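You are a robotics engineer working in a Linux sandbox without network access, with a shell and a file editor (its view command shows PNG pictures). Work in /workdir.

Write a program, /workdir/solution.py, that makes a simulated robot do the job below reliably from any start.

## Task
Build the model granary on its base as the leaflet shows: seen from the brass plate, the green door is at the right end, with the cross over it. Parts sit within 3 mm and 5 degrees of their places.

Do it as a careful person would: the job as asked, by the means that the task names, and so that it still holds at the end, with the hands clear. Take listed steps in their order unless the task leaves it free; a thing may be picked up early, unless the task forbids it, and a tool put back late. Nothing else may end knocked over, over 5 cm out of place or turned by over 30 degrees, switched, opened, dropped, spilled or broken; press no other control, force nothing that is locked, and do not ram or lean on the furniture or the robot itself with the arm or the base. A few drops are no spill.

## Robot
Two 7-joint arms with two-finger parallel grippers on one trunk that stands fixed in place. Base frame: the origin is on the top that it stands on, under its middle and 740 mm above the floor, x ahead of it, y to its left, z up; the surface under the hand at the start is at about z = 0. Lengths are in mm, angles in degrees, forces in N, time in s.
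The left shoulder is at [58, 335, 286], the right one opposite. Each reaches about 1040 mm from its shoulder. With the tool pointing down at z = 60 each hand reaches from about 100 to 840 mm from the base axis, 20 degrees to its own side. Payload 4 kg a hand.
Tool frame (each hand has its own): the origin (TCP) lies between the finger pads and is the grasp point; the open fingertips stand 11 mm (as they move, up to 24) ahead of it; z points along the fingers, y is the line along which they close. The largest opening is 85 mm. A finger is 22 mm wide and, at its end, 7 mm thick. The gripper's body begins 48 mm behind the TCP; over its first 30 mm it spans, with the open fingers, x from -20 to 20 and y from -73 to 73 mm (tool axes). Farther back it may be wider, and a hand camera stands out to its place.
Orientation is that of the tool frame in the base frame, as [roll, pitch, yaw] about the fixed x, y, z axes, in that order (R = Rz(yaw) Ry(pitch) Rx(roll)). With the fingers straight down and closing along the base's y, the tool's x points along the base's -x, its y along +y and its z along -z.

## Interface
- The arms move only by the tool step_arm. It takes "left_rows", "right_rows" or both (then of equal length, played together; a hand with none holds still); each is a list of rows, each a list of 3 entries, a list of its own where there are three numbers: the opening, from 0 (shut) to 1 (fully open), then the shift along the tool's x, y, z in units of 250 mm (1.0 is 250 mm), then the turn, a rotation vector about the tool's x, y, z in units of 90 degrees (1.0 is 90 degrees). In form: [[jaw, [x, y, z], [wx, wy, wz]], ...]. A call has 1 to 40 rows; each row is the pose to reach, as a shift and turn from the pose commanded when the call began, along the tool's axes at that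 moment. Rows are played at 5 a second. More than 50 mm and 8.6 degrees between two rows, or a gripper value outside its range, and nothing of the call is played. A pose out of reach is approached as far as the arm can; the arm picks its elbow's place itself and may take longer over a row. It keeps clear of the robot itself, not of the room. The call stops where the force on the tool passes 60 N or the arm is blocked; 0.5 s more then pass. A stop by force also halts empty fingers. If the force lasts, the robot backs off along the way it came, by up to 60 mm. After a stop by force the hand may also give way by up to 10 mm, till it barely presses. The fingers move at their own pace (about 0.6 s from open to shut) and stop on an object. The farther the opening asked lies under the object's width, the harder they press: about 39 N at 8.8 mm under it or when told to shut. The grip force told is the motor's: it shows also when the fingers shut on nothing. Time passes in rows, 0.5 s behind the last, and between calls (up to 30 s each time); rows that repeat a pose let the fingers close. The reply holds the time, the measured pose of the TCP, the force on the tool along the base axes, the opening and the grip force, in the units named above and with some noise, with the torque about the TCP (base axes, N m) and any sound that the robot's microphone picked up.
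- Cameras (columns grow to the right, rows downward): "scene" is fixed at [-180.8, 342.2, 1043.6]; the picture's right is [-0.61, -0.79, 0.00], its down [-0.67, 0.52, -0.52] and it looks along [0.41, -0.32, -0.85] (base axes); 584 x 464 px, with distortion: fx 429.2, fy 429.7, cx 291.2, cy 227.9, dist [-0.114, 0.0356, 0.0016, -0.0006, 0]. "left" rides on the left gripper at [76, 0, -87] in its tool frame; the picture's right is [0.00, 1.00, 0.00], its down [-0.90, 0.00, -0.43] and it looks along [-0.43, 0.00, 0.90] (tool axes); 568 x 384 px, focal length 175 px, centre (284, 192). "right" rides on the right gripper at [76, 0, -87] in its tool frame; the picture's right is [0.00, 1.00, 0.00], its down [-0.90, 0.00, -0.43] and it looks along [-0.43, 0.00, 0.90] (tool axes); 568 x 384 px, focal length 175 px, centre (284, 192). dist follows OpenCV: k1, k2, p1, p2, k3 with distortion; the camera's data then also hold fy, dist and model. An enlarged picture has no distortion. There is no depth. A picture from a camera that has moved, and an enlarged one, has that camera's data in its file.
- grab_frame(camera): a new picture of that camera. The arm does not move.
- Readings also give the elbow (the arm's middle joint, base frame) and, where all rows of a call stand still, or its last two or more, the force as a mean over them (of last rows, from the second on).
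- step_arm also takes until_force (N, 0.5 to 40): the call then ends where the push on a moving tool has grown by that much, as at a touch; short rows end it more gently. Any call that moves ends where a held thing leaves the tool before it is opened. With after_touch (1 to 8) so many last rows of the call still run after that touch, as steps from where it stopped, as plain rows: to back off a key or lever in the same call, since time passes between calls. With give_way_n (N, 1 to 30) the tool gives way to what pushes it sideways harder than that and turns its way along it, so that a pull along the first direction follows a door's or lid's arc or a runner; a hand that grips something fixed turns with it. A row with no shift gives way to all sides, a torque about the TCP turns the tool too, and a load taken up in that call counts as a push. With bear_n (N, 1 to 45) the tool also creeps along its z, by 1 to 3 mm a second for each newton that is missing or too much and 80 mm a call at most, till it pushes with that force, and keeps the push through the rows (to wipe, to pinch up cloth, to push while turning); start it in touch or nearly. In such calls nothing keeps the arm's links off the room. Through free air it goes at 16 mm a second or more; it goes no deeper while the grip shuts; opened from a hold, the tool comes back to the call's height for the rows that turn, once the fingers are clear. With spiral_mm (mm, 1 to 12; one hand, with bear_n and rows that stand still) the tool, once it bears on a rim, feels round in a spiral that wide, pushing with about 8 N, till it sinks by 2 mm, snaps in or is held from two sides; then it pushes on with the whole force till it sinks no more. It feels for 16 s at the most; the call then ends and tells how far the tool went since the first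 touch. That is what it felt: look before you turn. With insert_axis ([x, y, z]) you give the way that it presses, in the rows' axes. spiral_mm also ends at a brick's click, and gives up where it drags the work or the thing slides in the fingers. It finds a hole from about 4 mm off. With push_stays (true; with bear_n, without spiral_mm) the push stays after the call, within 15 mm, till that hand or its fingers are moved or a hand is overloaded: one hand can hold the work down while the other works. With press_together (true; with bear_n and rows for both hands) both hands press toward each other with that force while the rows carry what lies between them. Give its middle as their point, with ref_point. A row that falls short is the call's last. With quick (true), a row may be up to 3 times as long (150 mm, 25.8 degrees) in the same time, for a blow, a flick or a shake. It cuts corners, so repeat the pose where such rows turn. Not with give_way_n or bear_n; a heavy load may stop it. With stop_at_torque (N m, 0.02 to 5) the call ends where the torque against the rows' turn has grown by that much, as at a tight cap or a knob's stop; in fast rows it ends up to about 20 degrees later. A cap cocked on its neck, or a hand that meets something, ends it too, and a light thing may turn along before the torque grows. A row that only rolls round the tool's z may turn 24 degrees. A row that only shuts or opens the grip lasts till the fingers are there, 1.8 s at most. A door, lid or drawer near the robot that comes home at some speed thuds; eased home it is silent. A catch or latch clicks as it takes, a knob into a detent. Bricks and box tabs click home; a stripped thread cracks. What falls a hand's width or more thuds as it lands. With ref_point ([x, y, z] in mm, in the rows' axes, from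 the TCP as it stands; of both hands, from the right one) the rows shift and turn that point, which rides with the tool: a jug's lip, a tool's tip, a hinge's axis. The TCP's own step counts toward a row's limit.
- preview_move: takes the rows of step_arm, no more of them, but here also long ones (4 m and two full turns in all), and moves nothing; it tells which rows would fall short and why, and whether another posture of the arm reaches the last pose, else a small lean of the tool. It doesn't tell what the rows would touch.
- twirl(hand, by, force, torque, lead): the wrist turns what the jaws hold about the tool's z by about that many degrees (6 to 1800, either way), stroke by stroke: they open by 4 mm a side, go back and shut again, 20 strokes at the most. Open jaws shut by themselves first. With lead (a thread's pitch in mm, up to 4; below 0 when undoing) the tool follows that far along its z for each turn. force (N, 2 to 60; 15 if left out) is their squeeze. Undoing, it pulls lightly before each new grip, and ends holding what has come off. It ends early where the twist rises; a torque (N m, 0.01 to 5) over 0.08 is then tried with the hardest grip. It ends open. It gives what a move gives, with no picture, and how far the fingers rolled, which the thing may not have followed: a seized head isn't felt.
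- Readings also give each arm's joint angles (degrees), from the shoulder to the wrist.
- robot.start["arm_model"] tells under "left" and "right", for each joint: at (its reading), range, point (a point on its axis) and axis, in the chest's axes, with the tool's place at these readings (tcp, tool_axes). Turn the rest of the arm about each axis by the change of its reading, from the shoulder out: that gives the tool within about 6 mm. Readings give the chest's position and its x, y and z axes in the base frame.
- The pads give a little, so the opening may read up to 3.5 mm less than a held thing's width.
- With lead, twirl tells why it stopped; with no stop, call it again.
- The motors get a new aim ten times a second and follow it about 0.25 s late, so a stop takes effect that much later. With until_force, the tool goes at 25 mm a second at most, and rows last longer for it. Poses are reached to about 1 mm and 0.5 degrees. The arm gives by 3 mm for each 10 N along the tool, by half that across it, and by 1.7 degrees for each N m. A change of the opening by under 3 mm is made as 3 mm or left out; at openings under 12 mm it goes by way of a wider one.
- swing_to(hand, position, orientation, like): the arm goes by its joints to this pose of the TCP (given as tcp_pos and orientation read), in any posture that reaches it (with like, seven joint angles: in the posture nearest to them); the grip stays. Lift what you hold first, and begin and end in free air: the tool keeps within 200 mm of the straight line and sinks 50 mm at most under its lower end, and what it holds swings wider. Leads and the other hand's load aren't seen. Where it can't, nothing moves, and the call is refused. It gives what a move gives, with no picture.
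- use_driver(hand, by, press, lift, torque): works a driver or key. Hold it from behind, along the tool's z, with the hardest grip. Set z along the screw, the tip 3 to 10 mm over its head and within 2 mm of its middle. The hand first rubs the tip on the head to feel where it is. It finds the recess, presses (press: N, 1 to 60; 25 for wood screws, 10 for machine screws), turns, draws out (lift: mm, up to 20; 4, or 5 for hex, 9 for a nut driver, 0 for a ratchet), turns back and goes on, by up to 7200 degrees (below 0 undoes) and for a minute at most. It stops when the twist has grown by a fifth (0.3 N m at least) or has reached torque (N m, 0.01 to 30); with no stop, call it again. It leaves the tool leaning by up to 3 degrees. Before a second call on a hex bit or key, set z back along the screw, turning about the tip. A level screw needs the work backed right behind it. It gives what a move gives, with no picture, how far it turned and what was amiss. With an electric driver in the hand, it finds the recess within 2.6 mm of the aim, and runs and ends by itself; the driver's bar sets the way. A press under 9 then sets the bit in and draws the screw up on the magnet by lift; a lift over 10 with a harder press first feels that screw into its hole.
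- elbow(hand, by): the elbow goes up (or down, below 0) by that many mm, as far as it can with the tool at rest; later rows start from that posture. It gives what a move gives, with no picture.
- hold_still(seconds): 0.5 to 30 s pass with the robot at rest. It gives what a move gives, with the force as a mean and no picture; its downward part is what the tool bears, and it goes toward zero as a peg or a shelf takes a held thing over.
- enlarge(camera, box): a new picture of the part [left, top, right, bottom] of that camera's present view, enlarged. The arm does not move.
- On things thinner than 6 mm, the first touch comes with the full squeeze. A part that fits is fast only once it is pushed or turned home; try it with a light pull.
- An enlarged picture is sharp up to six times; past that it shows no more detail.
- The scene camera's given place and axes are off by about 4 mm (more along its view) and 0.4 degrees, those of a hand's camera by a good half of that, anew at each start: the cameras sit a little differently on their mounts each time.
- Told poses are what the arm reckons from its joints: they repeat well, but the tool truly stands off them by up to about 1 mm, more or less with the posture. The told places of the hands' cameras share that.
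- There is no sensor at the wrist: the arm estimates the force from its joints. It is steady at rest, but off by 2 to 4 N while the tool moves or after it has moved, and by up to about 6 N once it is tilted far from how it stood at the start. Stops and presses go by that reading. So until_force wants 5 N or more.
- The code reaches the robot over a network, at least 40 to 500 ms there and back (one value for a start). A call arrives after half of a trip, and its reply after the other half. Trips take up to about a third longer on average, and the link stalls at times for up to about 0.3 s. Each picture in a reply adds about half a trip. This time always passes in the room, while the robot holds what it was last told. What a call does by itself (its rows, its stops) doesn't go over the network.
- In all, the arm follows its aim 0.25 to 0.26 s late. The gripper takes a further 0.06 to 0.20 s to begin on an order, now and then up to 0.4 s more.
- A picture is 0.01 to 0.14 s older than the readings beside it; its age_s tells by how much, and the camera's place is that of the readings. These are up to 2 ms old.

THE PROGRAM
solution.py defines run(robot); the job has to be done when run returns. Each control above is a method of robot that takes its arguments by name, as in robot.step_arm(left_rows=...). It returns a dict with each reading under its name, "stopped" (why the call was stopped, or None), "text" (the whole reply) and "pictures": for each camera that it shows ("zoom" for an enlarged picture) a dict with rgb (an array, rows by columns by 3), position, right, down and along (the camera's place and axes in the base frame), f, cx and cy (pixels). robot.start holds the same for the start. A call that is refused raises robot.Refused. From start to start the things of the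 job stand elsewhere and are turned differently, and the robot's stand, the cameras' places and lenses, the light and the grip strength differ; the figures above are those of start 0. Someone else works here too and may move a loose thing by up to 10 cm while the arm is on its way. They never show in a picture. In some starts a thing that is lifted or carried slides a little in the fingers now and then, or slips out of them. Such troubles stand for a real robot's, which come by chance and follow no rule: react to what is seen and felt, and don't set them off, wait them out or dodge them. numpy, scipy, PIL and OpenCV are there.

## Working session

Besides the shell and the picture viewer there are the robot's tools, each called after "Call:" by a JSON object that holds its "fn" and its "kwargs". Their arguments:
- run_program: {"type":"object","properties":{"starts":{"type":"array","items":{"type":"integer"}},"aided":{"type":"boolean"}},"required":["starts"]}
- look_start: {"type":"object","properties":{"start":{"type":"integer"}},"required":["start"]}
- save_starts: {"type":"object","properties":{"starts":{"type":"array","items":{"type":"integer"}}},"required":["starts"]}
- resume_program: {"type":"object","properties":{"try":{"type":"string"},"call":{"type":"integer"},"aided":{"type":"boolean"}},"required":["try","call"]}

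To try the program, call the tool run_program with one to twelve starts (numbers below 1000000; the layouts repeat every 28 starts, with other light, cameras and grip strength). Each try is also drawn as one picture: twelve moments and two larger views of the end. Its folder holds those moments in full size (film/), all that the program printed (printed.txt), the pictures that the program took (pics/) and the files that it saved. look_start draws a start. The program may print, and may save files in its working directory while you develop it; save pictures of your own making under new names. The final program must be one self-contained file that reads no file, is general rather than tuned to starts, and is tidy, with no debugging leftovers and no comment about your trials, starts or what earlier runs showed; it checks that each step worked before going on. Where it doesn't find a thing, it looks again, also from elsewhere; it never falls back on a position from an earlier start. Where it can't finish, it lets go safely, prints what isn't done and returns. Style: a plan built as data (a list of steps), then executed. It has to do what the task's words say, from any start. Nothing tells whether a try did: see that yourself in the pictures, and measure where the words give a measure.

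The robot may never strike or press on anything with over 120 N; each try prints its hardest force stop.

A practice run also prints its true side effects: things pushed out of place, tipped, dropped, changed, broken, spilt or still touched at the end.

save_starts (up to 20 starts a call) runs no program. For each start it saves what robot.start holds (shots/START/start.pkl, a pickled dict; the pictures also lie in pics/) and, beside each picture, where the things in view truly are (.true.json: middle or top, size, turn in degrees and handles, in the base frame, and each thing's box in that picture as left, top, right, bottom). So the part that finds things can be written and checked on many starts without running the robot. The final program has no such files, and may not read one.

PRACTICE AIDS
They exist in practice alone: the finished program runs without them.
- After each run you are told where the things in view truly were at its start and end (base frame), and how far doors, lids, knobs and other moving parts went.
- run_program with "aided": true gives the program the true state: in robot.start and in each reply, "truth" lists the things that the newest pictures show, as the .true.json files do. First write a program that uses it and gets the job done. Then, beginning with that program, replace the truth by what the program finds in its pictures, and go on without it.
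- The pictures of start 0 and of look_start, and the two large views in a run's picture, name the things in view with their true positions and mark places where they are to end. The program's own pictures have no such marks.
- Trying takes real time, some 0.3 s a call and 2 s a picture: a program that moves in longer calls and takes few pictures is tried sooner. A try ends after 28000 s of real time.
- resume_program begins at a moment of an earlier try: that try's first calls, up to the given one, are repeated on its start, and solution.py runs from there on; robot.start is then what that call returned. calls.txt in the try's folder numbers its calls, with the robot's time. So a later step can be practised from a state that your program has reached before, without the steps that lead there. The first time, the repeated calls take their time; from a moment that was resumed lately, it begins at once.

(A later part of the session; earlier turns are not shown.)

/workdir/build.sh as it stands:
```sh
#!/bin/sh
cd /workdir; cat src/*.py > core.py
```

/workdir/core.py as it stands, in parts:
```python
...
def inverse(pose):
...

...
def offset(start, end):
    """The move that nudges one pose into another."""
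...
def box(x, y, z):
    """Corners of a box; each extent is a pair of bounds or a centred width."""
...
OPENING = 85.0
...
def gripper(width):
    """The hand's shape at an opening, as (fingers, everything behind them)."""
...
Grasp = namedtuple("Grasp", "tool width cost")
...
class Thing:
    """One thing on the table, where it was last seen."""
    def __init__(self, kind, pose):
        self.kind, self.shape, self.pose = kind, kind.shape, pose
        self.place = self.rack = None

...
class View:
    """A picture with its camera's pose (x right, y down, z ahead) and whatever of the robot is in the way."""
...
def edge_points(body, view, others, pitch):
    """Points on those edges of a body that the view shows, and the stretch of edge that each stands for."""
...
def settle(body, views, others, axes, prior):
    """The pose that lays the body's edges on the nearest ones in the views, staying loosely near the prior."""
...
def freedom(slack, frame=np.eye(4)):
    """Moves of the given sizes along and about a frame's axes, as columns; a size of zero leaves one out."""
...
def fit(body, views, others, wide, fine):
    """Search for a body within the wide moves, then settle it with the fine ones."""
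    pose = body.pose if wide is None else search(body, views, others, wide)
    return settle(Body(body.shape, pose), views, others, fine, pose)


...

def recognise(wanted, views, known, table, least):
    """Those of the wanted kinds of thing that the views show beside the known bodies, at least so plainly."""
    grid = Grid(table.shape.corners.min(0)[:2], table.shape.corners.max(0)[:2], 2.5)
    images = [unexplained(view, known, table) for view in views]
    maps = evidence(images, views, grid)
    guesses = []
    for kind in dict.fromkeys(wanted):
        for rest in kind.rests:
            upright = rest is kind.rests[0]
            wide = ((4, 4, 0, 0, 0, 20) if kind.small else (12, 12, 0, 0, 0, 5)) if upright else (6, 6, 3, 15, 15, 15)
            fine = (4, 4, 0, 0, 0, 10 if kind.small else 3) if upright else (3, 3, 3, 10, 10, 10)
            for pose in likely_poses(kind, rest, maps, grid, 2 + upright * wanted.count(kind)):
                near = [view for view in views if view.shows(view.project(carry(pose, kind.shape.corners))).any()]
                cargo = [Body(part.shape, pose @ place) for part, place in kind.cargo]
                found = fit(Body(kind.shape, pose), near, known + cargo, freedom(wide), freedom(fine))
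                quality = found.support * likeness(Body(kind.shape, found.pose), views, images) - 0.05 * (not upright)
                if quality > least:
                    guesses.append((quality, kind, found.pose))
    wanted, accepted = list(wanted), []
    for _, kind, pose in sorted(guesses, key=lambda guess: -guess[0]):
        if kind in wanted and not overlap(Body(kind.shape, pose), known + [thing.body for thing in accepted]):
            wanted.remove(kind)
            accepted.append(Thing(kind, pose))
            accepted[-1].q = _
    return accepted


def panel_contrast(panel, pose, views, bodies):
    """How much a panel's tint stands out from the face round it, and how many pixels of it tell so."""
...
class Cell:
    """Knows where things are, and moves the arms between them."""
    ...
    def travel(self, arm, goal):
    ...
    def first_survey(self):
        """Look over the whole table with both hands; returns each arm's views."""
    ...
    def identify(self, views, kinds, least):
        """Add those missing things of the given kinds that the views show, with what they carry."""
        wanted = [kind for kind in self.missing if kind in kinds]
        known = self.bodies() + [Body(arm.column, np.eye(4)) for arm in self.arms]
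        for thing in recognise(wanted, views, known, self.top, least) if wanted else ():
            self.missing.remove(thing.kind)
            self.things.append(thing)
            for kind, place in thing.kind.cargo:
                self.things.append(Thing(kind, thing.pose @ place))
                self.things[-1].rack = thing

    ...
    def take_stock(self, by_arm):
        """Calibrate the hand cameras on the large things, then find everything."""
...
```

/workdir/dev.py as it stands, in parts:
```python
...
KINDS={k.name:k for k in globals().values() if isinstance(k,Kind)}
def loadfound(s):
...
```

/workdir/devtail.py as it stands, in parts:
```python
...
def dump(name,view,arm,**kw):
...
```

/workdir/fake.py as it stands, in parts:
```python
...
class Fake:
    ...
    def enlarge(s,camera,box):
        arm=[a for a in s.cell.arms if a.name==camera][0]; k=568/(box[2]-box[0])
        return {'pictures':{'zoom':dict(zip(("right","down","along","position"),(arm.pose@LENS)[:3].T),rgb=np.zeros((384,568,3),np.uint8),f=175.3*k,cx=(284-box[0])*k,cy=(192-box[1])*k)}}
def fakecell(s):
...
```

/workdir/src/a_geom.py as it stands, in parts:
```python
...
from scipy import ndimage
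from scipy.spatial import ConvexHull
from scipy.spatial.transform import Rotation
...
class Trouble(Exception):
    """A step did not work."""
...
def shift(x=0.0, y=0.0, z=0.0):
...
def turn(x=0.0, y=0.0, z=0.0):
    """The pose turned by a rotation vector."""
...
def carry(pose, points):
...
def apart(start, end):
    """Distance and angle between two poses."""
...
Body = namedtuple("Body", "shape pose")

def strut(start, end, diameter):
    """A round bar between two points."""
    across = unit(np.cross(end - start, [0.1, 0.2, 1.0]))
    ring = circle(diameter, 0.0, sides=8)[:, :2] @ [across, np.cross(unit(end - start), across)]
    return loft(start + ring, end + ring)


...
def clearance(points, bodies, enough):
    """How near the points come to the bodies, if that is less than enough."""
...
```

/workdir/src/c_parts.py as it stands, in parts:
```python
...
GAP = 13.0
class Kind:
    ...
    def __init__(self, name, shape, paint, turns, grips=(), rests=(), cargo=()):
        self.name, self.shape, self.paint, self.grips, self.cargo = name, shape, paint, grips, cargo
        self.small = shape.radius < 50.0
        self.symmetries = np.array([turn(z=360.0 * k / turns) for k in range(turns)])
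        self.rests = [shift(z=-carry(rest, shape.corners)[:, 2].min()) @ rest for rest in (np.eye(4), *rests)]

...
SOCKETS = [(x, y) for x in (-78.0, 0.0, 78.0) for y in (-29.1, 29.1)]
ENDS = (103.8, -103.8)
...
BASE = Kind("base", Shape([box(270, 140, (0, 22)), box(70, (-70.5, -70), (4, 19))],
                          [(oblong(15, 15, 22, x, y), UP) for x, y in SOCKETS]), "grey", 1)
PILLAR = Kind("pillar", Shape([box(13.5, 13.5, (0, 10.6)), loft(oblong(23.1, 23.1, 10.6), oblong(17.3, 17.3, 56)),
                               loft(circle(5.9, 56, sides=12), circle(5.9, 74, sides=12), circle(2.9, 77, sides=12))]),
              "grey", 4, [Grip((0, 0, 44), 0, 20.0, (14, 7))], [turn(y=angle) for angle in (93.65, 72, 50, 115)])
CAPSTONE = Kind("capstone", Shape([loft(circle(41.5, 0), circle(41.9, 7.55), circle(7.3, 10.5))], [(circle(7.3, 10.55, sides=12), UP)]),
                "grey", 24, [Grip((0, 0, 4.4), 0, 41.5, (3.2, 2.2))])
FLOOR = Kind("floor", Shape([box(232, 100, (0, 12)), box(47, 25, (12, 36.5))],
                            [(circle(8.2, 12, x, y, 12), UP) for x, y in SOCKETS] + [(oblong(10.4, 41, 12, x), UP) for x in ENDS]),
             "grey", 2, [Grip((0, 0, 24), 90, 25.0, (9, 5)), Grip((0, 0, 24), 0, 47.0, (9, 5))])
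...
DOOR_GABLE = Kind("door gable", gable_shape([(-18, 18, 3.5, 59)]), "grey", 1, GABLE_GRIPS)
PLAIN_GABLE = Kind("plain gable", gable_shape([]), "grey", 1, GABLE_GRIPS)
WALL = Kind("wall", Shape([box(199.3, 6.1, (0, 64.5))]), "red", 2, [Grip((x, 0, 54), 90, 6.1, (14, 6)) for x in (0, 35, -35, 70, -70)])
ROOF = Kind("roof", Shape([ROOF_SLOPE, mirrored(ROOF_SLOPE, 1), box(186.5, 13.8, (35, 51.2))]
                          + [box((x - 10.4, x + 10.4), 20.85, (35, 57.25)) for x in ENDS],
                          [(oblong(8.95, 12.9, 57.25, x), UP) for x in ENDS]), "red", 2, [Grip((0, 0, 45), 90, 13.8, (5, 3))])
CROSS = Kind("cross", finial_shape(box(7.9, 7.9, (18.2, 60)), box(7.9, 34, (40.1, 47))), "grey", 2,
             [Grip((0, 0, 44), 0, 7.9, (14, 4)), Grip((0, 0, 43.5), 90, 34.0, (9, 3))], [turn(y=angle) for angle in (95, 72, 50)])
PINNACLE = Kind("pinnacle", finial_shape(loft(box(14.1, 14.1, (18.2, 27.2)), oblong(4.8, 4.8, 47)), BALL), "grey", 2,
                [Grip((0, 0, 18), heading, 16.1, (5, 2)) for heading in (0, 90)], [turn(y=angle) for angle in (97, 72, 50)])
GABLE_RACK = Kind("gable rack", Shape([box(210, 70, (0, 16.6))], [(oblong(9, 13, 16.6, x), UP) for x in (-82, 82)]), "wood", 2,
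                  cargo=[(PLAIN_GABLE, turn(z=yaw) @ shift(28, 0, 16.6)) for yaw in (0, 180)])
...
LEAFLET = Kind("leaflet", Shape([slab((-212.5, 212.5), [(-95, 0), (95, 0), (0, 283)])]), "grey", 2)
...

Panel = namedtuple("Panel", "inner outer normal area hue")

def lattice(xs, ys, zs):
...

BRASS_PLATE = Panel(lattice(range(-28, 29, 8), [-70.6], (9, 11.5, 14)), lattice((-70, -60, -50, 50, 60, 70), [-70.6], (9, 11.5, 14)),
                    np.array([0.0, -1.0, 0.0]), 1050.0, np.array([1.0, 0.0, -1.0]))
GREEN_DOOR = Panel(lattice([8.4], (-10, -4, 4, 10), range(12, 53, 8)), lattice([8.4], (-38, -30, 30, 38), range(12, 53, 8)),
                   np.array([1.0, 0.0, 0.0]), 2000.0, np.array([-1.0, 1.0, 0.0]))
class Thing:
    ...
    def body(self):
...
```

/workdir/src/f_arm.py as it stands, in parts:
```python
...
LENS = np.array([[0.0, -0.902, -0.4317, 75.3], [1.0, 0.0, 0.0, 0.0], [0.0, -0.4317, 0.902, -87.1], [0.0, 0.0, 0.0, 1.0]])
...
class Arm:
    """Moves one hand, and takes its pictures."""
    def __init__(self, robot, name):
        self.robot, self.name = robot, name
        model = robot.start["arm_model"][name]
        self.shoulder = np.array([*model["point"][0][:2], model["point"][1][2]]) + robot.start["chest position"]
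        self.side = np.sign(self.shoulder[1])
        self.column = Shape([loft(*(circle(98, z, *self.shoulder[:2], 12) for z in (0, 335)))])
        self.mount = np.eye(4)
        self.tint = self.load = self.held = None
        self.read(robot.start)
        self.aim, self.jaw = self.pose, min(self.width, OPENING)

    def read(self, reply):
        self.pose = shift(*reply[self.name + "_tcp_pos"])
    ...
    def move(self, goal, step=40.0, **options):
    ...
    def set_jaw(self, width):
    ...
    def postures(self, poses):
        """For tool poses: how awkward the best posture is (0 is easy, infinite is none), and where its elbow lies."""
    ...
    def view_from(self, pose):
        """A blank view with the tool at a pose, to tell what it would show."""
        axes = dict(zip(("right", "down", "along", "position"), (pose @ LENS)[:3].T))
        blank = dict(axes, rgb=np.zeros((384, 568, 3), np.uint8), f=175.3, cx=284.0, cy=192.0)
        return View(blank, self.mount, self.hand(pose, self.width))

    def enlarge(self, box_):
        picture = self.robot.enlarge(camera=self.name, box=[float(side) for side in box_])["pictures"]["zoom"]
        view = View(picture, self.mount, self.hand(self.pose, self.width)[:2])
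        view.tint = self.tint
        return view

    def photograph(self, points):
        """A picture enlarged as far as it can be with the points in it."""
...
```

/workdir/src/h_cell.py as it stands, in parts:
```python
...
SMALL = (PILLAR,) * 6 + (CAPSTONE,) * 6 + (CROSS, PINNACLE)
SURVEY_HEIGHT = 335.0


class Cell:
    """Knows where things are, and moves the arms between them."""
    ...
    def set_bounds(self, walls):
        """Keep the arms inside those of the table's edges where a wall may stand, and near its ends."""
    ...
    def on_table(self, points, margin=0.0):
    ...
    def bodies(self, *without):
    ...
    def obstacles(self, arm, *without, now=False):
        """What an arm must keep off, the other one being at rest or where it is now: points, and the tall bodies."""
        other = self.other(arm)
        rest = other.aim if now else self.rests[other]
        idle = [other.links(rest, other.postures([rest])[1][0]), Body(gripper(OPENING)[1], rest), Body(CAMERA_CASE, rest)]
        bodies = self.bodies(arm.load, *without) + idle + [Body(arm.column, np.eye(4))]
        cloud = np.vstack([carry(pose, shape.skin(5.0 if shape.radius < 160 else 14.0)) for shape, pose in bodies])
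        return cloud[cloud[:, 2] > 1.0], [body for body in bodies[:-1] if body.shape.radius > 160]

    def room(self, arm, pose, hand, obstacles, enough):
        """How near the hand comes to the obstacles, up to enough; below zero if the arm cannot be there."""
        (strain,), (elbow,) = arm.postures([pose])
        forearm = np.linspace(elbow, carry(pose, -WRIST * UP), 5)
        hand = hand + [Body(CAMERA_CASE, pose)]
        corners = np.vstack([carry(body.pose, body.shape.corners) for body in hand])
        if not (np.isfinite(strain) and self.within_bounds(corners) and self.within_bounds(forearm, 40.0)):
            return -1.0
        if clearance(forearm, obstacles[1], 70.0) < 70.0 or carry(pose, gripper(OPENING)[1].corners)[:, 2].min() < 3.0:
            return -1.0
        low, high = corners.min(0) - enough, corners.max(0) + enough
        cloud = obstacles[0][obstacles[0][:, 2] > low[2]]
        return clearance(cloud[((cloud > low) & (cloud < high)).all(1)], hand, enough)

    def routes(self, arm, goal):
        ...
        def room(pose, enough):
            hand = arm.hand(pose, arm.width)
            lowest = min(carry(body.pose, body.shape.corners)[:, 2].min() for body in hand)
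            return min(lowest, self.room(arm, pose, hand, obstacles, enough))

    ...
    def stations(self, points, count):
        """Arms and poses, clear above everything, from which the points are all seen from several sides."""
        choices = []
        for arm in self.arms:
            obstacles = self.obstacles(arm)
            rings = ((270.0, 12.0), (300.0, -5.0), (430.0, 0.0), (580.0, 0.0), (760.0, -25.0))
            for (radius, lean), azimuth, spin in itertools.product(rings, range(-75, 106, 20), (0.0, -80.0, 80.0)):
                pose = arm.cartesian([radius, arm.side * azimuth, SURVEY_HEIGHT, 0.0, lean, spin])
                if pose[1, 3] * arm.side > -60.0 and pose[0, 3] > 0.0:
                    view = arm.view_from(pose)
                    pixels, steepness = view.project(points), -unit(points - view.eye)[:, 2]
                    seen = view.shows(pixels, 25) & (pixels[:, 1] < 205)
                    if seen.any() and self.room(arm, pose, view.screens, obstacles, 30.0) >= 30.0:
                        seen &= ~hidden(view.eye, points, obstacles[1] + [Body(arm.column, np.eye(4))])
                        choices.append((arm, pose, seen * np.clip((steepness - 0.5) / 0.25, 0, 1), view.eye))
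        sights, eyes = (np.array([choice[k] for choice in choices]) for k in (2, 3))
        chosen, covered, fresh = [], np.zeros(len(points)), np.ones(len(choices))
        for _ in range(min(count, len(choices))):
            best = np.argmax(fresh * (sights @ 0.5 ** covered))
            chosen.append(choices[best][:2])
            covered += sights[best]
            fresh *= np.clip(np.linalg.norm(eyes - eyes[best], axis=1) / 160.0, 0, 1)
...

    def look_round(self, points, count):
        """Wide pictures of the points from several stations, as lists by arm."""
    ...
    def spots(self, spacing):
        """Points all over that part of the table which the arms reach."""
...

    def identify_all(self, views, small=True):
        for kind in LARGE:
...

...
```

```bash
cd /workdir && python - <<'EOF'
s=open('/workdir/src/h_cell.py').read()
s=s.replace('''        if clearance(forearm, obstacles[1], 70.0) < 70.0 or carry(pose, gripper(OPENING)[1].corners)[:, 2].min() < 3.0:
            return -1.0
''','''        if clearance(forearm, obstacles.tall, 70.0) < 70.0 or min(lowest(hand[1]), lowest(hand[-1])) < 6.0:
            return -1.0
''')
s=s.replace('''        cloud = obstacles[0][obstacles[0][:, 2] > low[2]]
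        return clearance(cloud[((cloud > low) & (cloud < high)).all(1)], hand, enough)
''','''        cloud = obstacles.cloud[obstacles.cloud[:, 2] > low[2]]
        least = clearance(cloud[((cloud > low) & (cloud < high)).all(1)], hand, enough)
        return clearance(corners, obstacles.bodies, least) if 0.0 < least < min(enough, 8.0) else least
''')
s=s.replace("return cloud[cloud[:, 2] > 1.0], [body for body in bodies[:-1] if body.shape.radius > 160]","return Obstacles(bodies, cloud[cloud[:, 2] > 1.0], [body for body in bodies[:-1] if body.shape.radius > 160])")
s=s.replace('''the other one being at rest or where it is now: points, and the tall bodies."""''','''the other one being at rest or where it is now."""''')
s=s.replace("obstacles[1] + [Body","obstacles.tall + [Body")
s=s.replace('''            lowest = min(carry(body.pose, body.shape.corners)[:, 2].min() for body in hand)
            return min(lowest, self.room(arm, pose, hand, obstacles, enough))''','''            return min(*map(lowest, hand), self.room(arm, pose, hand, obstacles, enough))''')
s=s.replace("SURVEY_HEIGHT = 335.0\n",'SURVEY_HEIGHT = 335.0\n\nObstacles = namedtuple("Obstacles", "bodies cloud tall")\n')
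s=s.replace('''    def identify_all(self, views, small=True):''','''    def of_kind(self, kind):
        return [thing for thing in self.things if thing.kind is kind]

    def identify_all(self, views, small=True):''')
s=s.rstrip()+'''

    def with_panel(self, panel, choices, views):
        """Which of the choices, each a thing and a pose for it, has the panel; looks again if the views do not tell."""
        for _ in range(3):
            votes = []
            for thing, pose in choices:
                contrast, pixels = panel_contrast(panel, pose, views, self.bodies(thing))
                votes.append(np.clip(contrast - 0.18, -0.2, 0.2) * min(pixels, 200.0))
            if np.ptp(votes) > 8.0:
                return choices[np.argmax(votes)]
            ahead = np.vstack([carry(pose, panel.outer + 40.0 * panel.normal) for _, pose in choices])
            views = views + sum(self.look_round(ahead, 5).values(), [])
        raise Trouble(f"the {panel.name} is not to be seen")

    def orient(self, views):
        """Tell the base's front by its plate, the door gable by its door, and the wall's side by the leaflet."""
        for leaflet in self.of_kind(LEAFLET):
            nearness = np.where(self.long_sides, self.rims - self.outward @ leaflet.pose[:2, 3], np.inf)
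            self.set_bounds(nearness == nearness.min())
        if BASE in self.missing or GABLE_RACK in self.missing:
            raise Trouble("the base or the gables are not to be found")
        base, pose = self.with_panel(BRASS_PLATE, [(base, base.pose @ turn(z=yaw)) for base in self.of_kind(BASE) for yaw in (0, 180)], views)
        base.pose, base.place = pose, np.eye(4)
        gable, _ = self.with_panel(GREEN_DOOR, [(gable, gable.pose) for gable in self.of_kind(PLAIN_GABLE)], views)
        gable.kind, gable.shape = DOOR_GABLE, DOOR_GABLE.shape


'''
open('/workdir/src/h_cell.py','w').write(s)
s=open('/workdir/src/a_geom.py').read()
s=s.replace('''def strut(''','''def lowest(body):
    return carry(body.pose, body.shape.corners)[:, 2].min()


def strut(''')
open('/workdir/src/a_geom.py','w').write(s)
s=open('/workdir/src/c_parts.py').read()
s=s.replace('"Panel", "inner','"Panel", "name inner').replace("Panel(lattice(range(-28",'Panel("brass plate", lattice(range(-28').replace("Panel(lattice([8.4]",'Panel("green door", lattice([8.4]')
open('/workdir/src/c_parts.py','w').write(s)
EOF
cat > src/i_plan.py <<'EOF'
# ---------------------------------------------------------------- choosing arm and grasp

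Site = namedtuple("Site", "pose rise")
Stance = namedtuple("Stance", "cost tool")
Leg = namedtuple("Leg", "cost arm grasp pick site")
HOVER = 22.0


class Planner:
    """Finds the easiest way to bring one thing from where it is to a site."""

    def __init__(self, cell, thing):
        self.cell, self.thing, self.kind = cell, thing, thing.kind
        self.obstacles = {arm: cell.obstacles(arm, thing) for arm in cell.arms}
        self.known = {}

    def strains(self, arm, grasps, site):
        """Tool poses for each grasp and each alike turn of the thing at a site, and how awkward they are."""
        tools = site.pose @ self.kind.symmetries @ np.array([grasp.tool for grasp in grasps])[:, None]
        flat = tools.reshape(-1, 4, 4)
        strain = np.maximum(arm.postures(flat)[0], arm.postures(shift(z=site.rise + HOVER) @ flat)[0])
        return tools, strain.reshape(tools.shape[:2])

    def tightness(self, arm, tool, width, rise):
        """How closely the fingers pass other things on their way down to a pose: 0 is clear, infinite is blocked."""
        key = (arm, tool.round(2).tobytes(), width)
        if key not in self.known:
            least = 7.0 if lowest(Body(gripper(width)[0], tool)) > 0.9 else 0.0
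            if any(apart(tool, other)[0] < 25.0 and apart(tool, other)[1] < 15.0 for other in arm.shunned):
                least = 0.0
            for lift in (0.0, *np.linspace(12.0, rise + HOVER + 25.0, 3)):
                pose = shift(z=lift) @ tool
                if least >= 1.5 and (lift < rise + HOVER or np.isfinite(arm.postures([pose])[0][0])):
                    hand = [Body(shape, pose) for shape in (*gripper(width + GAP), gripper(width)[0])]
                    least = self.cell.room(arm, pose, hand, self.obstacles[arm], least)
            self.known[key] = ((7.0 - least) / 2.5) ** 2 if least >= 1.5 else np.inf
        return self.known[key]

    def stance(self, arm, grasp, site, tools, strains, limit=np.inf):
        """The best of the tool poses that one grasp leaves at a site."""
        best = Stance(limit, None)
        for k in np.argsort(strains):
            if strains[k] < best.cost:
                best = min(best, Stance(strains[k] + self.tightness(arm, tools[k], grasp.width, site.rise), tools[k]), key=lambda s: s.cost)
        return best

    def stance_with(self, arm, grasp, site):
        tools, strains = self.strains(arm, [grasp], site)
        return self.stance(arm, grasp, site, tools[0], strains[0])

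    def leg(self, start, end, limit=np.inf):
        """The easiest carry from one site to another in a single grasp, if there is one under the limit."""
        grasps, options, best = self.kind.grasps, [], None
        for arm in self.cell.arms:
            (picks, pick_strains), (puts, put_strains) = (self.strains(arm, grasps, site) for site in (start, end))
            for k, grasp in enumerate(grasps):
                bound = grasp.cost + pick_strains[k].min() + put_strains[k].min()
                options.append((bound, arm, grasp, (picks[k], pick_strains[k]), (puts[k], put_strains[k])))
        for bound, arm, grasp, picking, putting in sorted(options, key=lambda option: option[0]):
            if bound >= limit:
                break
            pick = self.stance(arm, grasp, start, *picking, limit - grasp.cost - putting[1].min())
            if pick.tool is not None:
                put = self.stance(arm, grasp, end, *putting, limit - grasp.cost - pick.cost)
                if put.tool is not None:
                    limit = grasp.cost + pick.cost + put.cost
                    best = Leg(limit, arm, grasp, pick.tool, end)
        return best

    def free_sites(self, near):
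        """Upright places for the thing on open table, the nearest to a point first."""
        points = self.cell.spots(25.0)
        points = points[np.argsort(np.linalg.norm(points - near, axis=1))]
        span = np.abs(self.kind.shape.corners[:, :2]).max() + 35.0
        cloud = np.vstack([obstacles.cloud for obstacles in self.obstacles.values()])
        points = points[self.cell.on_table(points, span) & (cKDTree(cloud[cloud[:, 2] < 130.0, :2]).query(points[:, :2])[0] > span)]
        turns = len(self.kind.symmetries)
        while len(points):
            yield from (Site(shift(*points[0]) @ turn(z=yaw), 0.0) for yaw in np.arange(0.0, 360.0 / turns, 30.0))
            points = points[np.linalg.norm(points - points[0], axis=1) > 70.0]

    def way(self, start, end):
        """The first leg of the easiest way to a site: straight there, or to a place from which it goes on in a new grasp."""
        best = self.leg(start, end)
        limit = best.cost - self.kind.regrasp if best else np.inf
        if limit > 0.0:
            for site in itertools.islice(self.free_sites((start.pose[:3, 3] + end.pose[:3, 3]) / 2), 60):
                onward = self.leg(site, end, limit)
                first = onward and self.leg(start, site, limit - onward.cost)
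                if first:
                    best, limit = first._replace(cost=first.cost + onward.cost + self.kind.regrasp), first.cost + onward.cost - 0.5
        return best


EOF
python - <<'EOF'
s=open('/workdir/src/a_geom.py').read()
s=s.replace("import ConvexHull","import ConvexHull, cKDTree")
open('/workdir/src/a_geom.py','w').write(s)
s=open('/workdir/src/f_arm.py').read()
s=s.replace("        self.tint = self.load = self.held = None\n","        self.tint = self.load = self.held = None\n        self.shunned = []\n")
open('/workdir/src/f_arm.py','w').write(s)
s=open('/workdir/src/c_parts.py').read()
s=s.replace("        self.small = shape.radius < 50.0\n","        self.small = shape.radius < 50.0\n        self.regrasp = 8.0 if turns > 2 else 20.0 if self.small else 1000.0\n")
open('/workdir/src/c_parts.py','w').write(s)
EOF
cat > src/k_steps.py <<'EOF'
# ---------------------------------------------------------------- the plan

# A step brings a part of some kind to its place in the base's frame.  The part slides down into it over the
# last `rise` millimetres, guided by the parts of the steps that are named under `on`.
Step = namedtuple("Step", "name kind place rise on")

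PLAN = [
    *(Step(f"pillar {k}", PILLAR, shift(x, y, 11.4), 10.6, ["base"]) for k, (x, y) in enumerate(SOCKETS, 1)),
    *(Step(f"capstone {k}", CAPSTONE, shift(x, y, 67.4), 21.0, [f"pillar {k}"]) for k, (x, y) in enumerate(SOCKETS, 1)),
    Step("floor", FLOOR, shift(z=77.9), 10.5, ["base"]),
    Step("door gable", DOOR_GABLE, shift(ENDS[0], 0, 89.9), 10.0, ["floor"]),
    Step("plain gable", PLAIN_GABLE, shift(ENDS[1], 0, 89.9) @ turn(z=180), 10.0, ["floor"]),
    Step("front wall", WALL, shift(0, -38.1, 89.9), 73.5, ["door gable", "plain gable"]),
    Step("back wall", WALL, shift(0, 38.1, 89.9), 73.5, ["door gable", "plain gable"]),
    Step("roof", ROOF, shift(z=149.0), 36.0, ["door gable", "plain gable"]),
    Step("cross", CROSS, shift(ENDS[0], 0, 196.1), 10.1, ["roof"]),
    Step("pinnacle", PINNACLE, shift(ENDS[1], 0, 196.1), 10.1, ["roof"]),
]


EOF
cat > t16.py <<'EOF'
from dev import *
import sys,time
for k in KINDS.values():
    t=time.time(); 
    if k.grips and len(sys.argv)<2: print(k.name,len(k.grasps),sorted({round(g.width,1) for g in k.grasps}),round(time.time()-t,1))
for s in map(int,sys.argv[1:]):
    r,c,W=loadfound(s); c.missing=[]; c.orient(sum(W.values(),[])); base=c.things[0]; out=[]; T=time.time()
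    for a in c.arms: a.aim=a.pose=c.rests[a]
    for st in PLAN:
        end=Site(base.pose@st.place,st.rise); t=time.time()
        opts=[(Planner(c,th).way(Site(th.pose,12),end),th) for th in c.of_kind(st.kind) if th.place is None][:1]
        leg,th=opts[0]
        if leg is None: out.append(st.name[:3]+':NONE')
        else: out.append('%s:%s%.1f/%d%s'%(st.name[:3],leg.arm.name[0],leg.cost,round(np.degrees(np.arccos(np.clip(-leg.pick[2,2],-1,1)))),'' if leg.site is end else 'VIA'))
        th.pose=end.pose; th.place=st.place
    print(s,'%.0fs'%(time.time()-T),' '.join(out),flush=True)
EOF
sed -i 's/\[(Planner(c,th).way(Site(th.pose,12),end),th) for th in c.of_kind(st.kind) if th.place is None\]\[:1\]/[(Planner(c,th).way(Site(th.pose,12),end),th) for th in [th for th in c.of_kind(st.kind) if th.place is None][:1]]/' t16.py
./build.sh; python t16.py; (timeout 500 python t16.py 0 2 7 10 11 13 > /tmp/a.txt &  timeout 500 python t16.py 15 22 23 24 26 27 > /tmp/b.txt; wait); cat /tmp/a.txt /tmp/b.txt
```

```text
pillar 190 [np.float64(19.5), np.float64(19.6), np.float64(19.7), np.float64(19.8), np.float64(19.9), np.float64(20.0), np.float64(20.1), np.float64(20.2), np.float64(20.3), np.float64(20.4), np.float64(20.5), np.float64(20.6), np.float64(20.7), np.float64(20.8), np.float64(20.9), np.float64(21.0), np.float64(21.1), np.float64(21.3), np.float64(21.4), np.float64(21.5), np.float64(21.6), np.float64(21.7), np.float64(21.8), np.float64(21.9), np.float64(22.0)] 0.2
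capstone 190 [np.float64(41.9)] 0.1
floor 138 [np.float64(25.0), np.float64(47.0)] 0.3
door gable 238 [np.float64(16.0)] 0.5
plain gable 238 [np.float64(16.0)] 0.5
wall 396 [np.float64(6.1)] 0.8
roof 71 [np.float64(13.8), np.float64(15.0)] 0.4
cross 380 [np.float64(7.9), np.float64(34.0)] 0.2
pinnacle 380 [np.float64(16.1)] 0.2
0 7s pil:l0.0/0 pil:l0.0/0 pil:l0.0/0 pil:l0.0/0 pil:r0.1/0 pil:l0.3/10 cap:r0.0/0 cap:l0.0/0 cap:r0.0/0 cap:r0.0/0 cap:r0.0/0 cap:r0.0/0 flo:r0.5/0 doo:r0.2/0 pla:r0.1/0 fro:r0.0/0 bac:r0.0/0 roo:r0.0/0 cro:r0.0/0 pin:r0.9/0
2 4s pil:l0.0/0 pil:l0.0/0 pil:l0.0/0 pil:r0.0/0 pil:l0.0/0 pil:r0.0/0 cap:l0.0/0 cap:l0.0/0 cap:l0.0/0 cap:l0.0/0 cap:l0.0/0 cap:l1.3/10 flo:l0.3/0 doo:r0.0/0 pla:l0.0/0 fro:r0.0/0 bac:l0.0/0 roo:l0.0/0 cro:r0.0/0 pin:r2.6/10
7 11s pil:r0.1/10 pil:l0.0/0 pil:l0.6/20 pil:r0.0/0 pil:l1.0/30 pil:r0.0/0 cap:l0.7/0 cap:l0.0/0 cap:l2.7/20 cap:l1.3/10 cap:l9.4/0VIA cap:r3.4/20 flo:r0.3/0 doo:l0.1/10 pla:l0.0/0 fro:r0.0/0 bac:r0.0/0 roo:l0.0/0 cro:l0.0/0 pin:r2.0/0
10 4s pil:l0.0/0 pil:l0.0/0 pil:r0.0/0 pil:l0.0/0 pil:l0.0/0 pil:r2.9/31 cap:l0.0/0 cap:r0.0/0 cap:r0.0/0 cap:r0.0/0 cap:r0.0/0 cap:l0.4/0 flo:r0.3/0 doo:r0.1/0 pla:r0.1/0 fro:r0.0/0 bac:r0.0/0 roo:l0.0/0 cro:r0.0/0 pin:r1.0/0
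11 4s pil:l0.0/0 pil:r0.0/0 pil:l0.0/0 pil:l0.0/0 pil:l0.1/10 pil:r0.0/0 cap:l0.0/0 cap:r0.0/0 cap:l1.3/10 cap:l3.4/20 cap:l0.8/0 cap:r0.0/0 flo:r0.5/0 doo:r0.1/0 pla:r0.0/0 fro:r0.2/10 bac:r0.0/0 roo:l0.0/0 cro:r0.0/0 pin:r1.4/0
13 4s pil:l0.0/0 pil:l0.0/0 pil:r6.6/30 pil:l0.0/0 pil:r2.9/30 pil:r0.0/0 cap:r0.0/0 cap:r1.3/10 cap:r1.3/10 cap:r0.0/0 cap:l0.1/0 cap:r1.3/10 flo:r1.2/20 doo:r0.3/0 pla:r0.0/0 fro:r0.0/0 bac:r0.0/0 roo:r0.0/0 cro:l0.0/0 pin:l1.3/0
15 7s pil:l0.0/0 pil:r0.0/0 pil:r0.0/0 pil:r0.0/0 pil:l0.0/0 pil:r1.4/30 cap:l1.0/0 cap:l0.0/0 cap:r1.3/10 cap:l0.0/0 cap:l1.3/10 cap:r1.4/10 flo:l0.3/0 doo:l0.0/0 pla:l0.0/0 fro:r0.0/0 bac:r0.0/0 roo:l0.0/0 cro:l0.0/0 pin:r0.9/0
22 21s pil:l0.0/0 pil:l0.0/0 pil:l0.0/0 pil:r0.1/10 pil:r0.0/0 pil:r0.0/0 cap:l0.0/0 cap:l1.3/10 cap:l0.5/0 cap:l0.0/0 cap:NONE cap:r2.7/20 flo:r0.3/0 doo:r0.0/0 pla:r0.3/10 fro:NONE bac:r3.1/30 roo:r0.0/0 cro:r0.0/0 pin:r5.1/30
23 6s pil:l11.3/14 pil:r0.0/0 pil:r0.0/0 pil:l0.0/0 pil:l0.0/0 pil:l0.1/10 cap:l1.3/10 cap:l0.0/0 cap:r0.0/0 cap:r0.0/0 cap:r0.0/0 cap:l0.5/0 flo:r1.5/20 doo:r0.2/0 pla:r0.0/0 fro:r0.0/0 bac:r0.0/0 roo:r0.0/0 cro:r0.0/0 pin:l1.3/0
24 35s pil:r0.0/0 pil:l0.0/0 pil:l0.0/0 pil:l0.0/0 pil:l0.0/0 pil:NONE cap:r1.3/10 cap:l0.0/0 cap:r0.0/0 cap:r0.0/0 cap:l0.0/0 cap:l0.0/0 flo:r1.0/10 doo:NONE pla:NONE fro:l0.5/20 bac:l0.5/20 roo:l0.0/0 cro:l0.5/10 pin:NONE
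26 12s pil:l0.0/0 pil:r0.2/10 pil:l0.0/0 pil:r0.0/0 pil:r0.4/20 pil:r0.0/0 cap:r0.0/0 cap:r0.0/0 cap:r0.0/0 cap:l0.0/0 cap:l0.0/0 cap:r0.0/0 flo:r0.9/10 doo:r0.1/0 pla:r0.0/0 fro:r0.0/0 bac:r0.0/0 roo:l0.0/0 cro:NONE pin:r11.5/23
27 9s pil:l0.0/0 pil:r0.0/0 pil:r0.0/0 pil:r0.0/0 pil:r0.0/0 pil:r0.0/0 cap:l0.0/0 cap:l0.0/0 cap:l0.1/0 cap:r0.0/0 cap:l1.8/10 cap:r0.0/0 flo:r2.2/30 doo:NONE pla:NONE fro:l3.8/40 bac:l3.0/40 roo:r0.1/10 cro:l21.0/20VIA pin:r0.9/0
```

```bash
cd /workdir && ls src
cp /tmp/found*.pkl v/ ; grep -n "enlarge" -A0 runs/014_start0/calls.txt | head -2; cat runs/012_start0/printed.txt | head -20
```

```text
a_geom.py
b_grip.py
c_parts.py
d_fit.py
e_table.py
f_arm.py
g_find.py
h_cell.py
i_plan.py
k_steps.py
11:11 18.1 s enlarge
12:12 18.2 s enlarge
strain pil 2
```

```bash
cd /workdir && git init -q 2>/dev/null; mv src/k_steps.py src/j_steps.py && python - <<'EOF'
import re
def sub(f,a,b):
    s=open('/workdir/src/'+f).read(); assert a in s,(f,a); open('/workdir/src/'+f,'w').write(s.replace(a,b))
sub('d_fit.py','return settle(Body(body.shape, pose), views, others, fine, pose)','return settle(Body(body.shape, pose), views, others, fine, body.pose)')
sub('c_parts.py','self.place = self.rack = None','self.place = self.carrier = None')
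sub('h_cell.py','self.things[-1].rack = thing','self.things[-1].carrier = thing')
sub('f_arm.py','''        picture = self.robot.enlarge(camera=self.name, box=[float(side) for side in box_])["pictures"]["zoom"]
        view = View(picture, self.mount, self.hand(self.pose, self.width)[:2])
''','''        reply = self.robot.enlarge(camera=self.name, box=[float(side) for side in box_])
        view = View(reply["pictures"]["zoom"], self.mount)
        self.pose = view.told @ inverse(self.lens)
        view.screens = self.hand(self.pose, self.width)
''')
sub('f_arm.py','''        self.aim, self.jaw = self.pose, min(self.width, OPENING)
''','''        self.aim, self.jaw = self.pose, min(self.width, OPENING)
        self.lens = inverse(self.pose) @ View(robot.start["pictures"][name]).told
''')
sub('f_arm.py','(pose @ LENS)[:3].T','(pose @ self.lens)[:3].T')
sub('f_arm.py','        self.tint = self.load = self.held = None','        self.tint = self.load = self.held = self.grasp = None')
s=open('/workdir/src/f_arm.py').read()
s=re.sub(r'LENS = .*\n','',s); open('/workdir/src/f_arm.py','w').write(s)
s=open('/workdir/fake.py').read().replace('arm.pose@LENS','arm.pose@arm.lens'); open('/workdir/fake.py','w').write(s)
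EOF
cat > src/k_build.py <<'EOF'
# ---------------------------------------------------------------- carrying out the plan

ATTEMPTS = 8
PLAIN_SIGHT = 0.4
TOUCH = 7.0


class Lost(Trouble):
    """A thing is not where it was last seen."""

    def __init__(self, thing):
        super().__init__(f"the {thing.kind.name} is not where it was")
        self.thing = thing


def surroundings(body, margin):
    """The corners of a box round a body."""
    corners = body.shape.corners
    return carry(body.pose, box(*zip(corners.min(0) - margin, corners.max(0) + margin)))


def nearest_alike(kind, pose, other):
    """Of the turns of a pose that look alike, the one nearest to another pose."""
    return min(pose @ kind.symmetries, key=lambda alike: apart(alike, other)[1])


class Builder:
    """Does the steps, and tries again where one fails."""

    def __init__(self, robot):
        self.cell = Cell(robot)
        self.built = {}

    def prepare(self):
        by_arm = self.cell.first_survey()
        self.cell.take_stock(by_arm)
        self.cell.orient(sum(by_arm.values(), []))
        self.built["base"], = self.cell.of_kind(BASE)

    def site(self, step):
        """Where a step's part belongs, going by the parts that guide it."""
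        guides = [self.built[name] for name in step.on]
        planned, seen = (np.vstack([carry(getattr(guide, key), guide.shape.corners) for guide in guides]) for key in ("place", "pose"))
        spreads = [(points - points.mean(0)) @ [1, 1j, 0] for points in (planned, seen)]
        frame = shift(*seen.mean(0)) @ turn(z=np.angle(np.vdot(*spreads), deg=True)) @ shift(*-planned.mean(0))
        return Site(frame @ step.place, step.rise)

    def measure(self, thing, views, wide, fine):
        """Correct a thing's pose from the views."""
        found = fit(thing.body, views, self.cell.bodies(thing, *(arm.load for arm in self.cell.arms)), freedom(wide), freedom(fine))
        if found.support < PLAIN_SIGHT or found.count < 12:
            raise Lost(thing)
        self.cell.relocate(thing, found.pose)

    def measure_load(self, arm):
        """Correct how the held part sits in the fingers."""
        part = arm.load
        view = arm.photograph(surroundings(Body(part.shape, arm.pose @ arm.held), 6.0))
        view.screens = view.screens[:2]
        for wide in ((3, 1, 3, 2, 5, 2), (9, 1.5, 9, 3, 20, 3)):
            found = fit(Body(part.shape, arm.pose @ arm.held), [view], [], freedom(wide, arm.pose), freedom((2, 0.5, 2, 1, 3, 1), arm.pose))
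            if found.support >= PLAIN_SIGHT:
                arm.held, part.pose = inverse(arm.pose) @ found.pose, found.pose
                return view
        raise Trouble(f"the {part.kind.name} does not sit in the fingers as it should")

    def vantage(self, arm, hover, things, region):
        """A pose beside the hover from which the camera sees most of the things' edges within a region."""
        obstacles, best = self.cell.obstacles(arm), (0.0, hover)
        low, high = region.min(0), region.max(0)
        distances = (50.0, 130.0) if (high - low).max() > 200.0 else (50.0,)
        for distance, heading, lift in itertools.product(distances, range(0, 360, 45), (15.0, 50.0)):
            pose = shift(*carry(turn(z=heading), [distance, 0.0, lift])) @ hover
            view, seen = arm.view_from(pose), 0.0
            for thing in things:
                points, stretch = edge_points(thing.body, view, self.cell.bodies(thing, arm.load), 5.0)
                inside = ((points > low) & (points < high)).all(1)
                seen += (np.linalg.norm(stretch, axis=1) / np.linalg.norm(points - view.eye, axis=1))[inside].sum()
            seen /= 1.0 + arm.postures([pose])[0][0]
            if seen > best[0] and self.cell.room(arm, pose, view.screens, obstacles, 14.0) >= 14.0:
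                best = seen, pose
        return best[1]

    def approach(self, arm, hover, things, region):
        """Go to the hover by way of a second point of view; returns both pictures of the region."""
        views = []
        for pose in (self.vantage(arm, hover, things, region), hover):
            self.cell.travel(arm, pose)
            views.append(arm.photograph(region))
        return views

    def descend(self, arm, tool, step):
        """Go straight to a pose by feel; returns how far short of it a touch ended the move."""
        stopped = arm.move(tool, step, until_force=TOUCH)
        if stopped and arm.load and arm.width < arm.grasp.width - 4.0:
            raise Lost(arm.load)
        return apart(arm.pose, tool)[0] if stopped else 0.0

    def pick(self, part, leg):
        arm, width = leg.arm, leg.grasp.width
        relative = inverse(part.pose) @ leg.pick
        tips = lowest(Body(gripper(width)[0], leg.pick))
        height = carry(part.pose, part.shape.corners)[:, 2].max() - tips + HOVER
        arm.set_jaw(width + GAP)
        views = self.approach(arm, shift(z=height) @ leg.pick, [part], surroundings(part.body, 18.0))
        if part.pose[2, 2] > 0.98:
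            self.measure(part, views, (5, 5, 2, 0, 0, 10 if part.kind.small else 3), (3, 3, 1.5, 0, 0, 5))
        else:
            self.measure(part, views, (5, 5, 3, 10, 10, 10), (3, 3, 1.5, 5, 5, 5))
        tool = (nearest_alike(part.kind, part.pose, leg.pick @ inverse(relative))) @ relative
        arm.move(shift(z=height - HOVER + 6.0) @ tool, 15.0)
        if self.descend(arm, tool, 5.0) > 2.0:
            arm.move(shift(z=height) @ tool)
            raise Trouble(f"the fingers met something beside the {part.kind.name}")
        arm.set_jaw(width - 10.0)
        if abs(arm.width - width) > 4.0:
            arm.set_jaw(width + GAP)
            arm.move(shift(z=height) @ tool)
            raise Lost(part)
        arm.load, arm.grasp, arm.held, part.carrier = part, leg.grasp, inverse(relative), None
        arm.move(shift(z=12.0) @ tool, 4.0)
        arm.move(shift(z=12.0 + HOVER) @ tool, 12.0)
        self.measure_load(arm)

    def release(self, arm):
        """Let go, and go up clear of the part."""
        part = arm.load
        part.pose = arm.pose @ arm.held
        arm.set_jaw(arm.grasp.width + GAP)
        arm.load = None
        height = carry(part.pose, part.shape.corners)[:, 2].max() - lowest(Body(gripper(arm.width)[0], arm.aim))
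        arm.move(shift(z=height + HOVER) @ arm.aim, 12.0)

    def carrying_pose(self, arm, site):
        """The tool pose that puts the held part at a site."""
        stance = Planner(self.cell, arm.load).stance_with(arm, arm.grasp._replace(tool=inverse(arm.held)), site)
        if stance.tool is None:
            raise Trouble(f"the {arm.load.kind.name} cannot be put there in this grasp")
        return stance.tool

    def set_down(self, arm, site):
        part, tool = arm.load, self.carrying_pose(arm, site)
        self.cell.travel(arm, shift(z=HOVER) @ tool)
        self.measure_load(arm)
        tool = nearest_alike(part.kind, site.pose, part.pose) @ inverse(arm.held)
        arm.move(shift(z=4.0) @ tool, 10.0)
        self.descend(arm, shift(z=-1.0) @ tool, 1.0)
        self.release(arm)

    def seat(self, arm, step):
        part, guides = arm.load, [self.built[name] for name in step.on]
        site = self.site(step)
        hover = shift(z=step.rise + HOVER) @ self.carrying_pose(arm, site)
        region = surroundings(Body(part.shape, site.pose), 28.0)
        if not part.kind.small:
            region = np.vstack([region] + [surroundings(guide.body, 5.0) for guide in guides])
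        views = self.approach(arm, hover, guides, region)
        for guide in guides:
            self.measure(guide, views, (5, 5, 3, 0, 0, 2), (3, 3, 2, 0, 0, 1))
        self.measure_load(arm)
        target = nearest_alike(part.kind, self.site(step).pose, part.pose)
        tool = target @ inverse(arm.held)
        arm.move(shift(z=step.rise + 3.0) @ tool, 8.0)
        short = self.descend(arm, shift(z=max(step.rise - 10.0, 0.0)) @ tool, 1.2) or self.descend(arm, shift(z=-0.6) @ tool, 2.5)
        self.measure_load(arm)
        if part.pose[2, 3] - target[2, 3] > 3.0:
            arm.move(hover, 8.0)
            raise Trouble(f"the {part.kind.name} does not go in")
        self.release(arm)
        self.check(arm, part, step)

    def check(self, arm, part, step):
        """See that a part sits in its place, and count it as built."""
        views = [arm.photograph(surroundings(part.body, 12.0))]
        self.measure(part, views, (3, 3, 3, 3, 3, 3), (2, 2, 1, 2, 2, 2))
        target = self.site(step).pose
        part.pose = nearest_alike(part.kind, part.pose, target)
        error = offset(target, part.pose)
        if np.linalg.norm(error[:3]) > 3.0 or np.linalg.norm(error[3:5]) > 4.0:
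            raise Trouble(f"the {part.kind.name} sits askew")
        part.place, part.carrier = step.place, self.built["base"]
        self.built[step.name] = part

    def choose(self, step):
        """The loose part that is easiest to bring to a step's place, and its first leg."""
        site = self.site(step)
        parts = [thing for thing in self.cell.of_kind(step.kind) if thing.place is None]
        for part in sorted(parts, key=lambda thing: apart(thing.pose, site.pose)[0]):
            leg = Planner(self.cell, part).way(Site(part.pose, 12.0), site)
            if leg:
                return part, leg, leg.site is site
        raise Trouble(f"no {step.kind.name} can be brought to its place")

    def attempt(self, step):
        arm = next((arm for arm in self.cell.arms if arm.load), None)
        while arm is None:
            part, leg, direct = self.choose(step)
            self.pick(part, leg)
            if direct:
                arm = leg.arm
            else:
                self.set_down(leg.arm, leg.site)
        self.seat(arm, step)
EOF
cat >> src/h_cell.py <<'EOF'
    def relocate(self, thing, pose):
        """Note a thing's new pose; whatever it carries goes with it."""
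        for rider in self.things:
            if rider.carrier is thing:
                rider.pose = pose @ inverse(thing.pose) @ rider.pose
        thing.pose = pose


EOF
python - <<'EOF'
s=open('/workdir/src/h_cell.py').read()
s=s.replace("DOOR_GABLE.shape\n\n\n    def relocate","DOOR_GABLE.shape\n\n    def relocate")
open('/workdir/src/h_cell.py','w').write(s)
EOF
cat > devlog.py <<'EOF'


# ---- dev only
import pickle, time, sys, os, traceback, base64, zlib
np.set_printoptions(precision=2, suppress=True, linewidth=200)
KINDS = {k.name: k for k in list(globals().values()) if isinstance(k, Kind)}
SHAPES = {id(k.shape): k.name for k in KINDS.values()}
ARMS, CALLS, NOW, SAVE = [], [0], [0.0], [True]
def log(*a):
    print('[%d %.0fs]' % (CALLS[0], NOW[0]), *a, flush=True)
class Spy:
    def __init__(s, r):
        s.r, s.start, s.Refused = r, r.start, r.Refused
    def __getattr__(s, n):
        def call(**k):
            CALLS[0] += 1
            rep = getattr(s.r, n)(**k)
            NOW[0] = rep.get('time', NOW[0])
            if rep.get('stopped') or 'sound' in rep.get('text', ''):
                log('  ', n, 'STOP', rep.get('stopped'), [l for l in rep['text'].split('\n') if 'sound' in l])
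            s.last = rep
            return rep
        return call
def viewdict(v):
    return dict(jpg=cv2.imencode('.png', v.rgb)[1], pose=v.told, focus=v.focus, centre=v.centre, mount=inverse(v.told) @ v.pose, tint=v.tint, **getattr(v, 'extra', {}))
_enlarge = Arm.enlarge
def enlarge(self, box_):
    before = self.pose
    v = _enlarge(self, box_)
    v.extra = dict(hand=self.name, tool=self.pose, width=self.width, arms=[(a.pose, a.elbow, a.width) for a in ARMS], n=CALLS[0],
                   load=self.load and (self.load.kind.name, self.held), before=before)
    if SAVE[0]:
        os.makedirs('views', exist_ok=True); pickle.dump(viewdict(v), open('views/%04d.pkl' % CALLS[0], 'wb'))
    return v
Arm.enlarge = enlarge
_init = Arm.__init__
def init(self, *a):
    _init(self, *a); ARMS.append(self)
Arm.__init__ = init
FITS = []
_fit = fit
def fit(body, views, others, wide, fine):
    f = _fit(body, views, others, wide, fine)
    if len(views) <= 3 and sys._getframe(1).f_code.co_name != 'recognise':
        FITS.append(dict(kind=SHAPES.get(id(body.shape)), prior=body.pose, pose=f.pose, views=[v.extra['n'] for v in views], wide=wide, fine=fine, support=f.support,
                         others=[(SHAPES[id(b.shape)], b.pose) for b in others if id(b.shape) in SHAPES], who=sys._getframe(1).f_code.co_name, screens=[len(v.screens) for v in views]))
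        log('   fit#%d' % (len(FITS) - 1), FITS[-1]['who'], FITS[-1]['kind'], 'moved', offset(body.pose, f.pose), 'su %.2f n %d' % (f.support, f.count))
        pickle.dump(FITS, open('fits.pkl', 'wb'))
    return f
def wrap_method(cls, name, before=None, after=None):
    old = getattr(cls, name)
    def new(self, *a, **k):
        if before: before(self, *a, **k)
        r = old(self, *a, **k)
        if after: after(self, r, *a, **k)
        return r
    setattr(cls, name, new)
def tilt_of(p): return np.degrees(np.arccos(np.clip(-p[2, 2], -1, 1)))
wrap_method(Builder, 'pick', lambda s, part, leg: log(' pick', part.kind.name, part.pose[:3, 3], leg.arm.name, 'cost %.1f tilt %.0f width %.1f' % (leg.cost, tilt_of(leg.pick), leg.grasp.width)))
wrap_method(Builder, 'descend', None, lambda s, r, arm, tool, step: log('   descend short %.1f' % r, 'err', offset(tool, arm.pose), 'F', arm.force))
wrap_method(Arm, 'set_jaw', None, lambda s, r, w: log('   jaw %.1f -> %.1f %.0fN' % (w, s.width, s.squeeze), 'F', s.force) if s.squeeze > 5 else None)
wrap_method(Builder, 'check', None, lambda s, r, arm, part, step: log(' placed', step.name, 'off', offset(s.site(step).pose, part.pose), 'in base', (inverse(s.built['base'].pose) @ part.pose)[:3, 3]))
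def snapshot(b):
    T = b.cell.things
    ix = lambda t: None if t is None else T.index(t)
    return dict(calls=CALLS[0], things=[(t.kind.name, t.pose, t.place, ix(t.carrier)) for t in T], missing=[k.name for k in b.cell.missing], built={n: ix(t) for n, t in b.built.items()},
                cell={k: getattr(b.cell, k) for k in ('corners', 'bounds')}, rests=[b.cell.rests[a] for a in b.cell.arms],
                arms=[dict({k: v for k, v in a.__dict__.items() if k not in ('robot', 'column', 'load', 'grasp')}, load=ix(a.load), grasp=a.grasp and tuple(a.grasp)) for a in b.cell.arms])
def restore(robot, start, S):
    robot.start = start
    b = Builder(robot); c = b.cell
    c.things = [Thing(KINDS[n], p) for n, p, _, _ in S['things']]
    for t, (_, _, place, k) in zip(c.things, S['things']): t.place, t.carrier = place, None if k is None else c.things[k]
    c.missing = [KINDS[n] for n in S['missing']]; b.built = {n: c.things[k] for n, k in S['built'].items()}
    c.__dict__.update(S['cell']); c.rests = dict(zip(c.arms, S['rests']))
    for a, d in zip(c.arms, S['arms']):
        a.__dict__.update(d); a.load = None if d['load'] is None else c.things[d['load']]; a.grasp = d['grasp'] and Grasp(*d['grasp'])
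    CALLS[0] = S['calls']
    return b
def keep(b, name):
    os.makedirs('states', exist_ok=True); pickle.dump(snapshot(b), open('states/%04d_%s.pkl' % (CALLS[0], name.replace(' ', '_')), 'wb'))
EOF
cat > e9.py <<'EOF'
def run(robot):
    robot=Spy(robot); pickle.dump(robot.start,open('start.pkl','wb'))
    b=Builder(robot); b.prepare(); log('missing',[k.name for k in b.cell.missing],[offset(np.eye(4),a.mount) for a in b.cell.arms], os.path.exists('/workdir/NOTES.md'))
    for st in PLAN:
        keep(b,st.name); log('STEP',st.name)
        for k in range(2):
            try: b.attempt(st); break
            except Trouble as t: log('TROUBLE',t)
        else: break
    keep(b,'end')
EOF
./build.sh; cat core.py devlog.py e9.py > solution.py; python -c "import solution"
```

```text
(no output)
```

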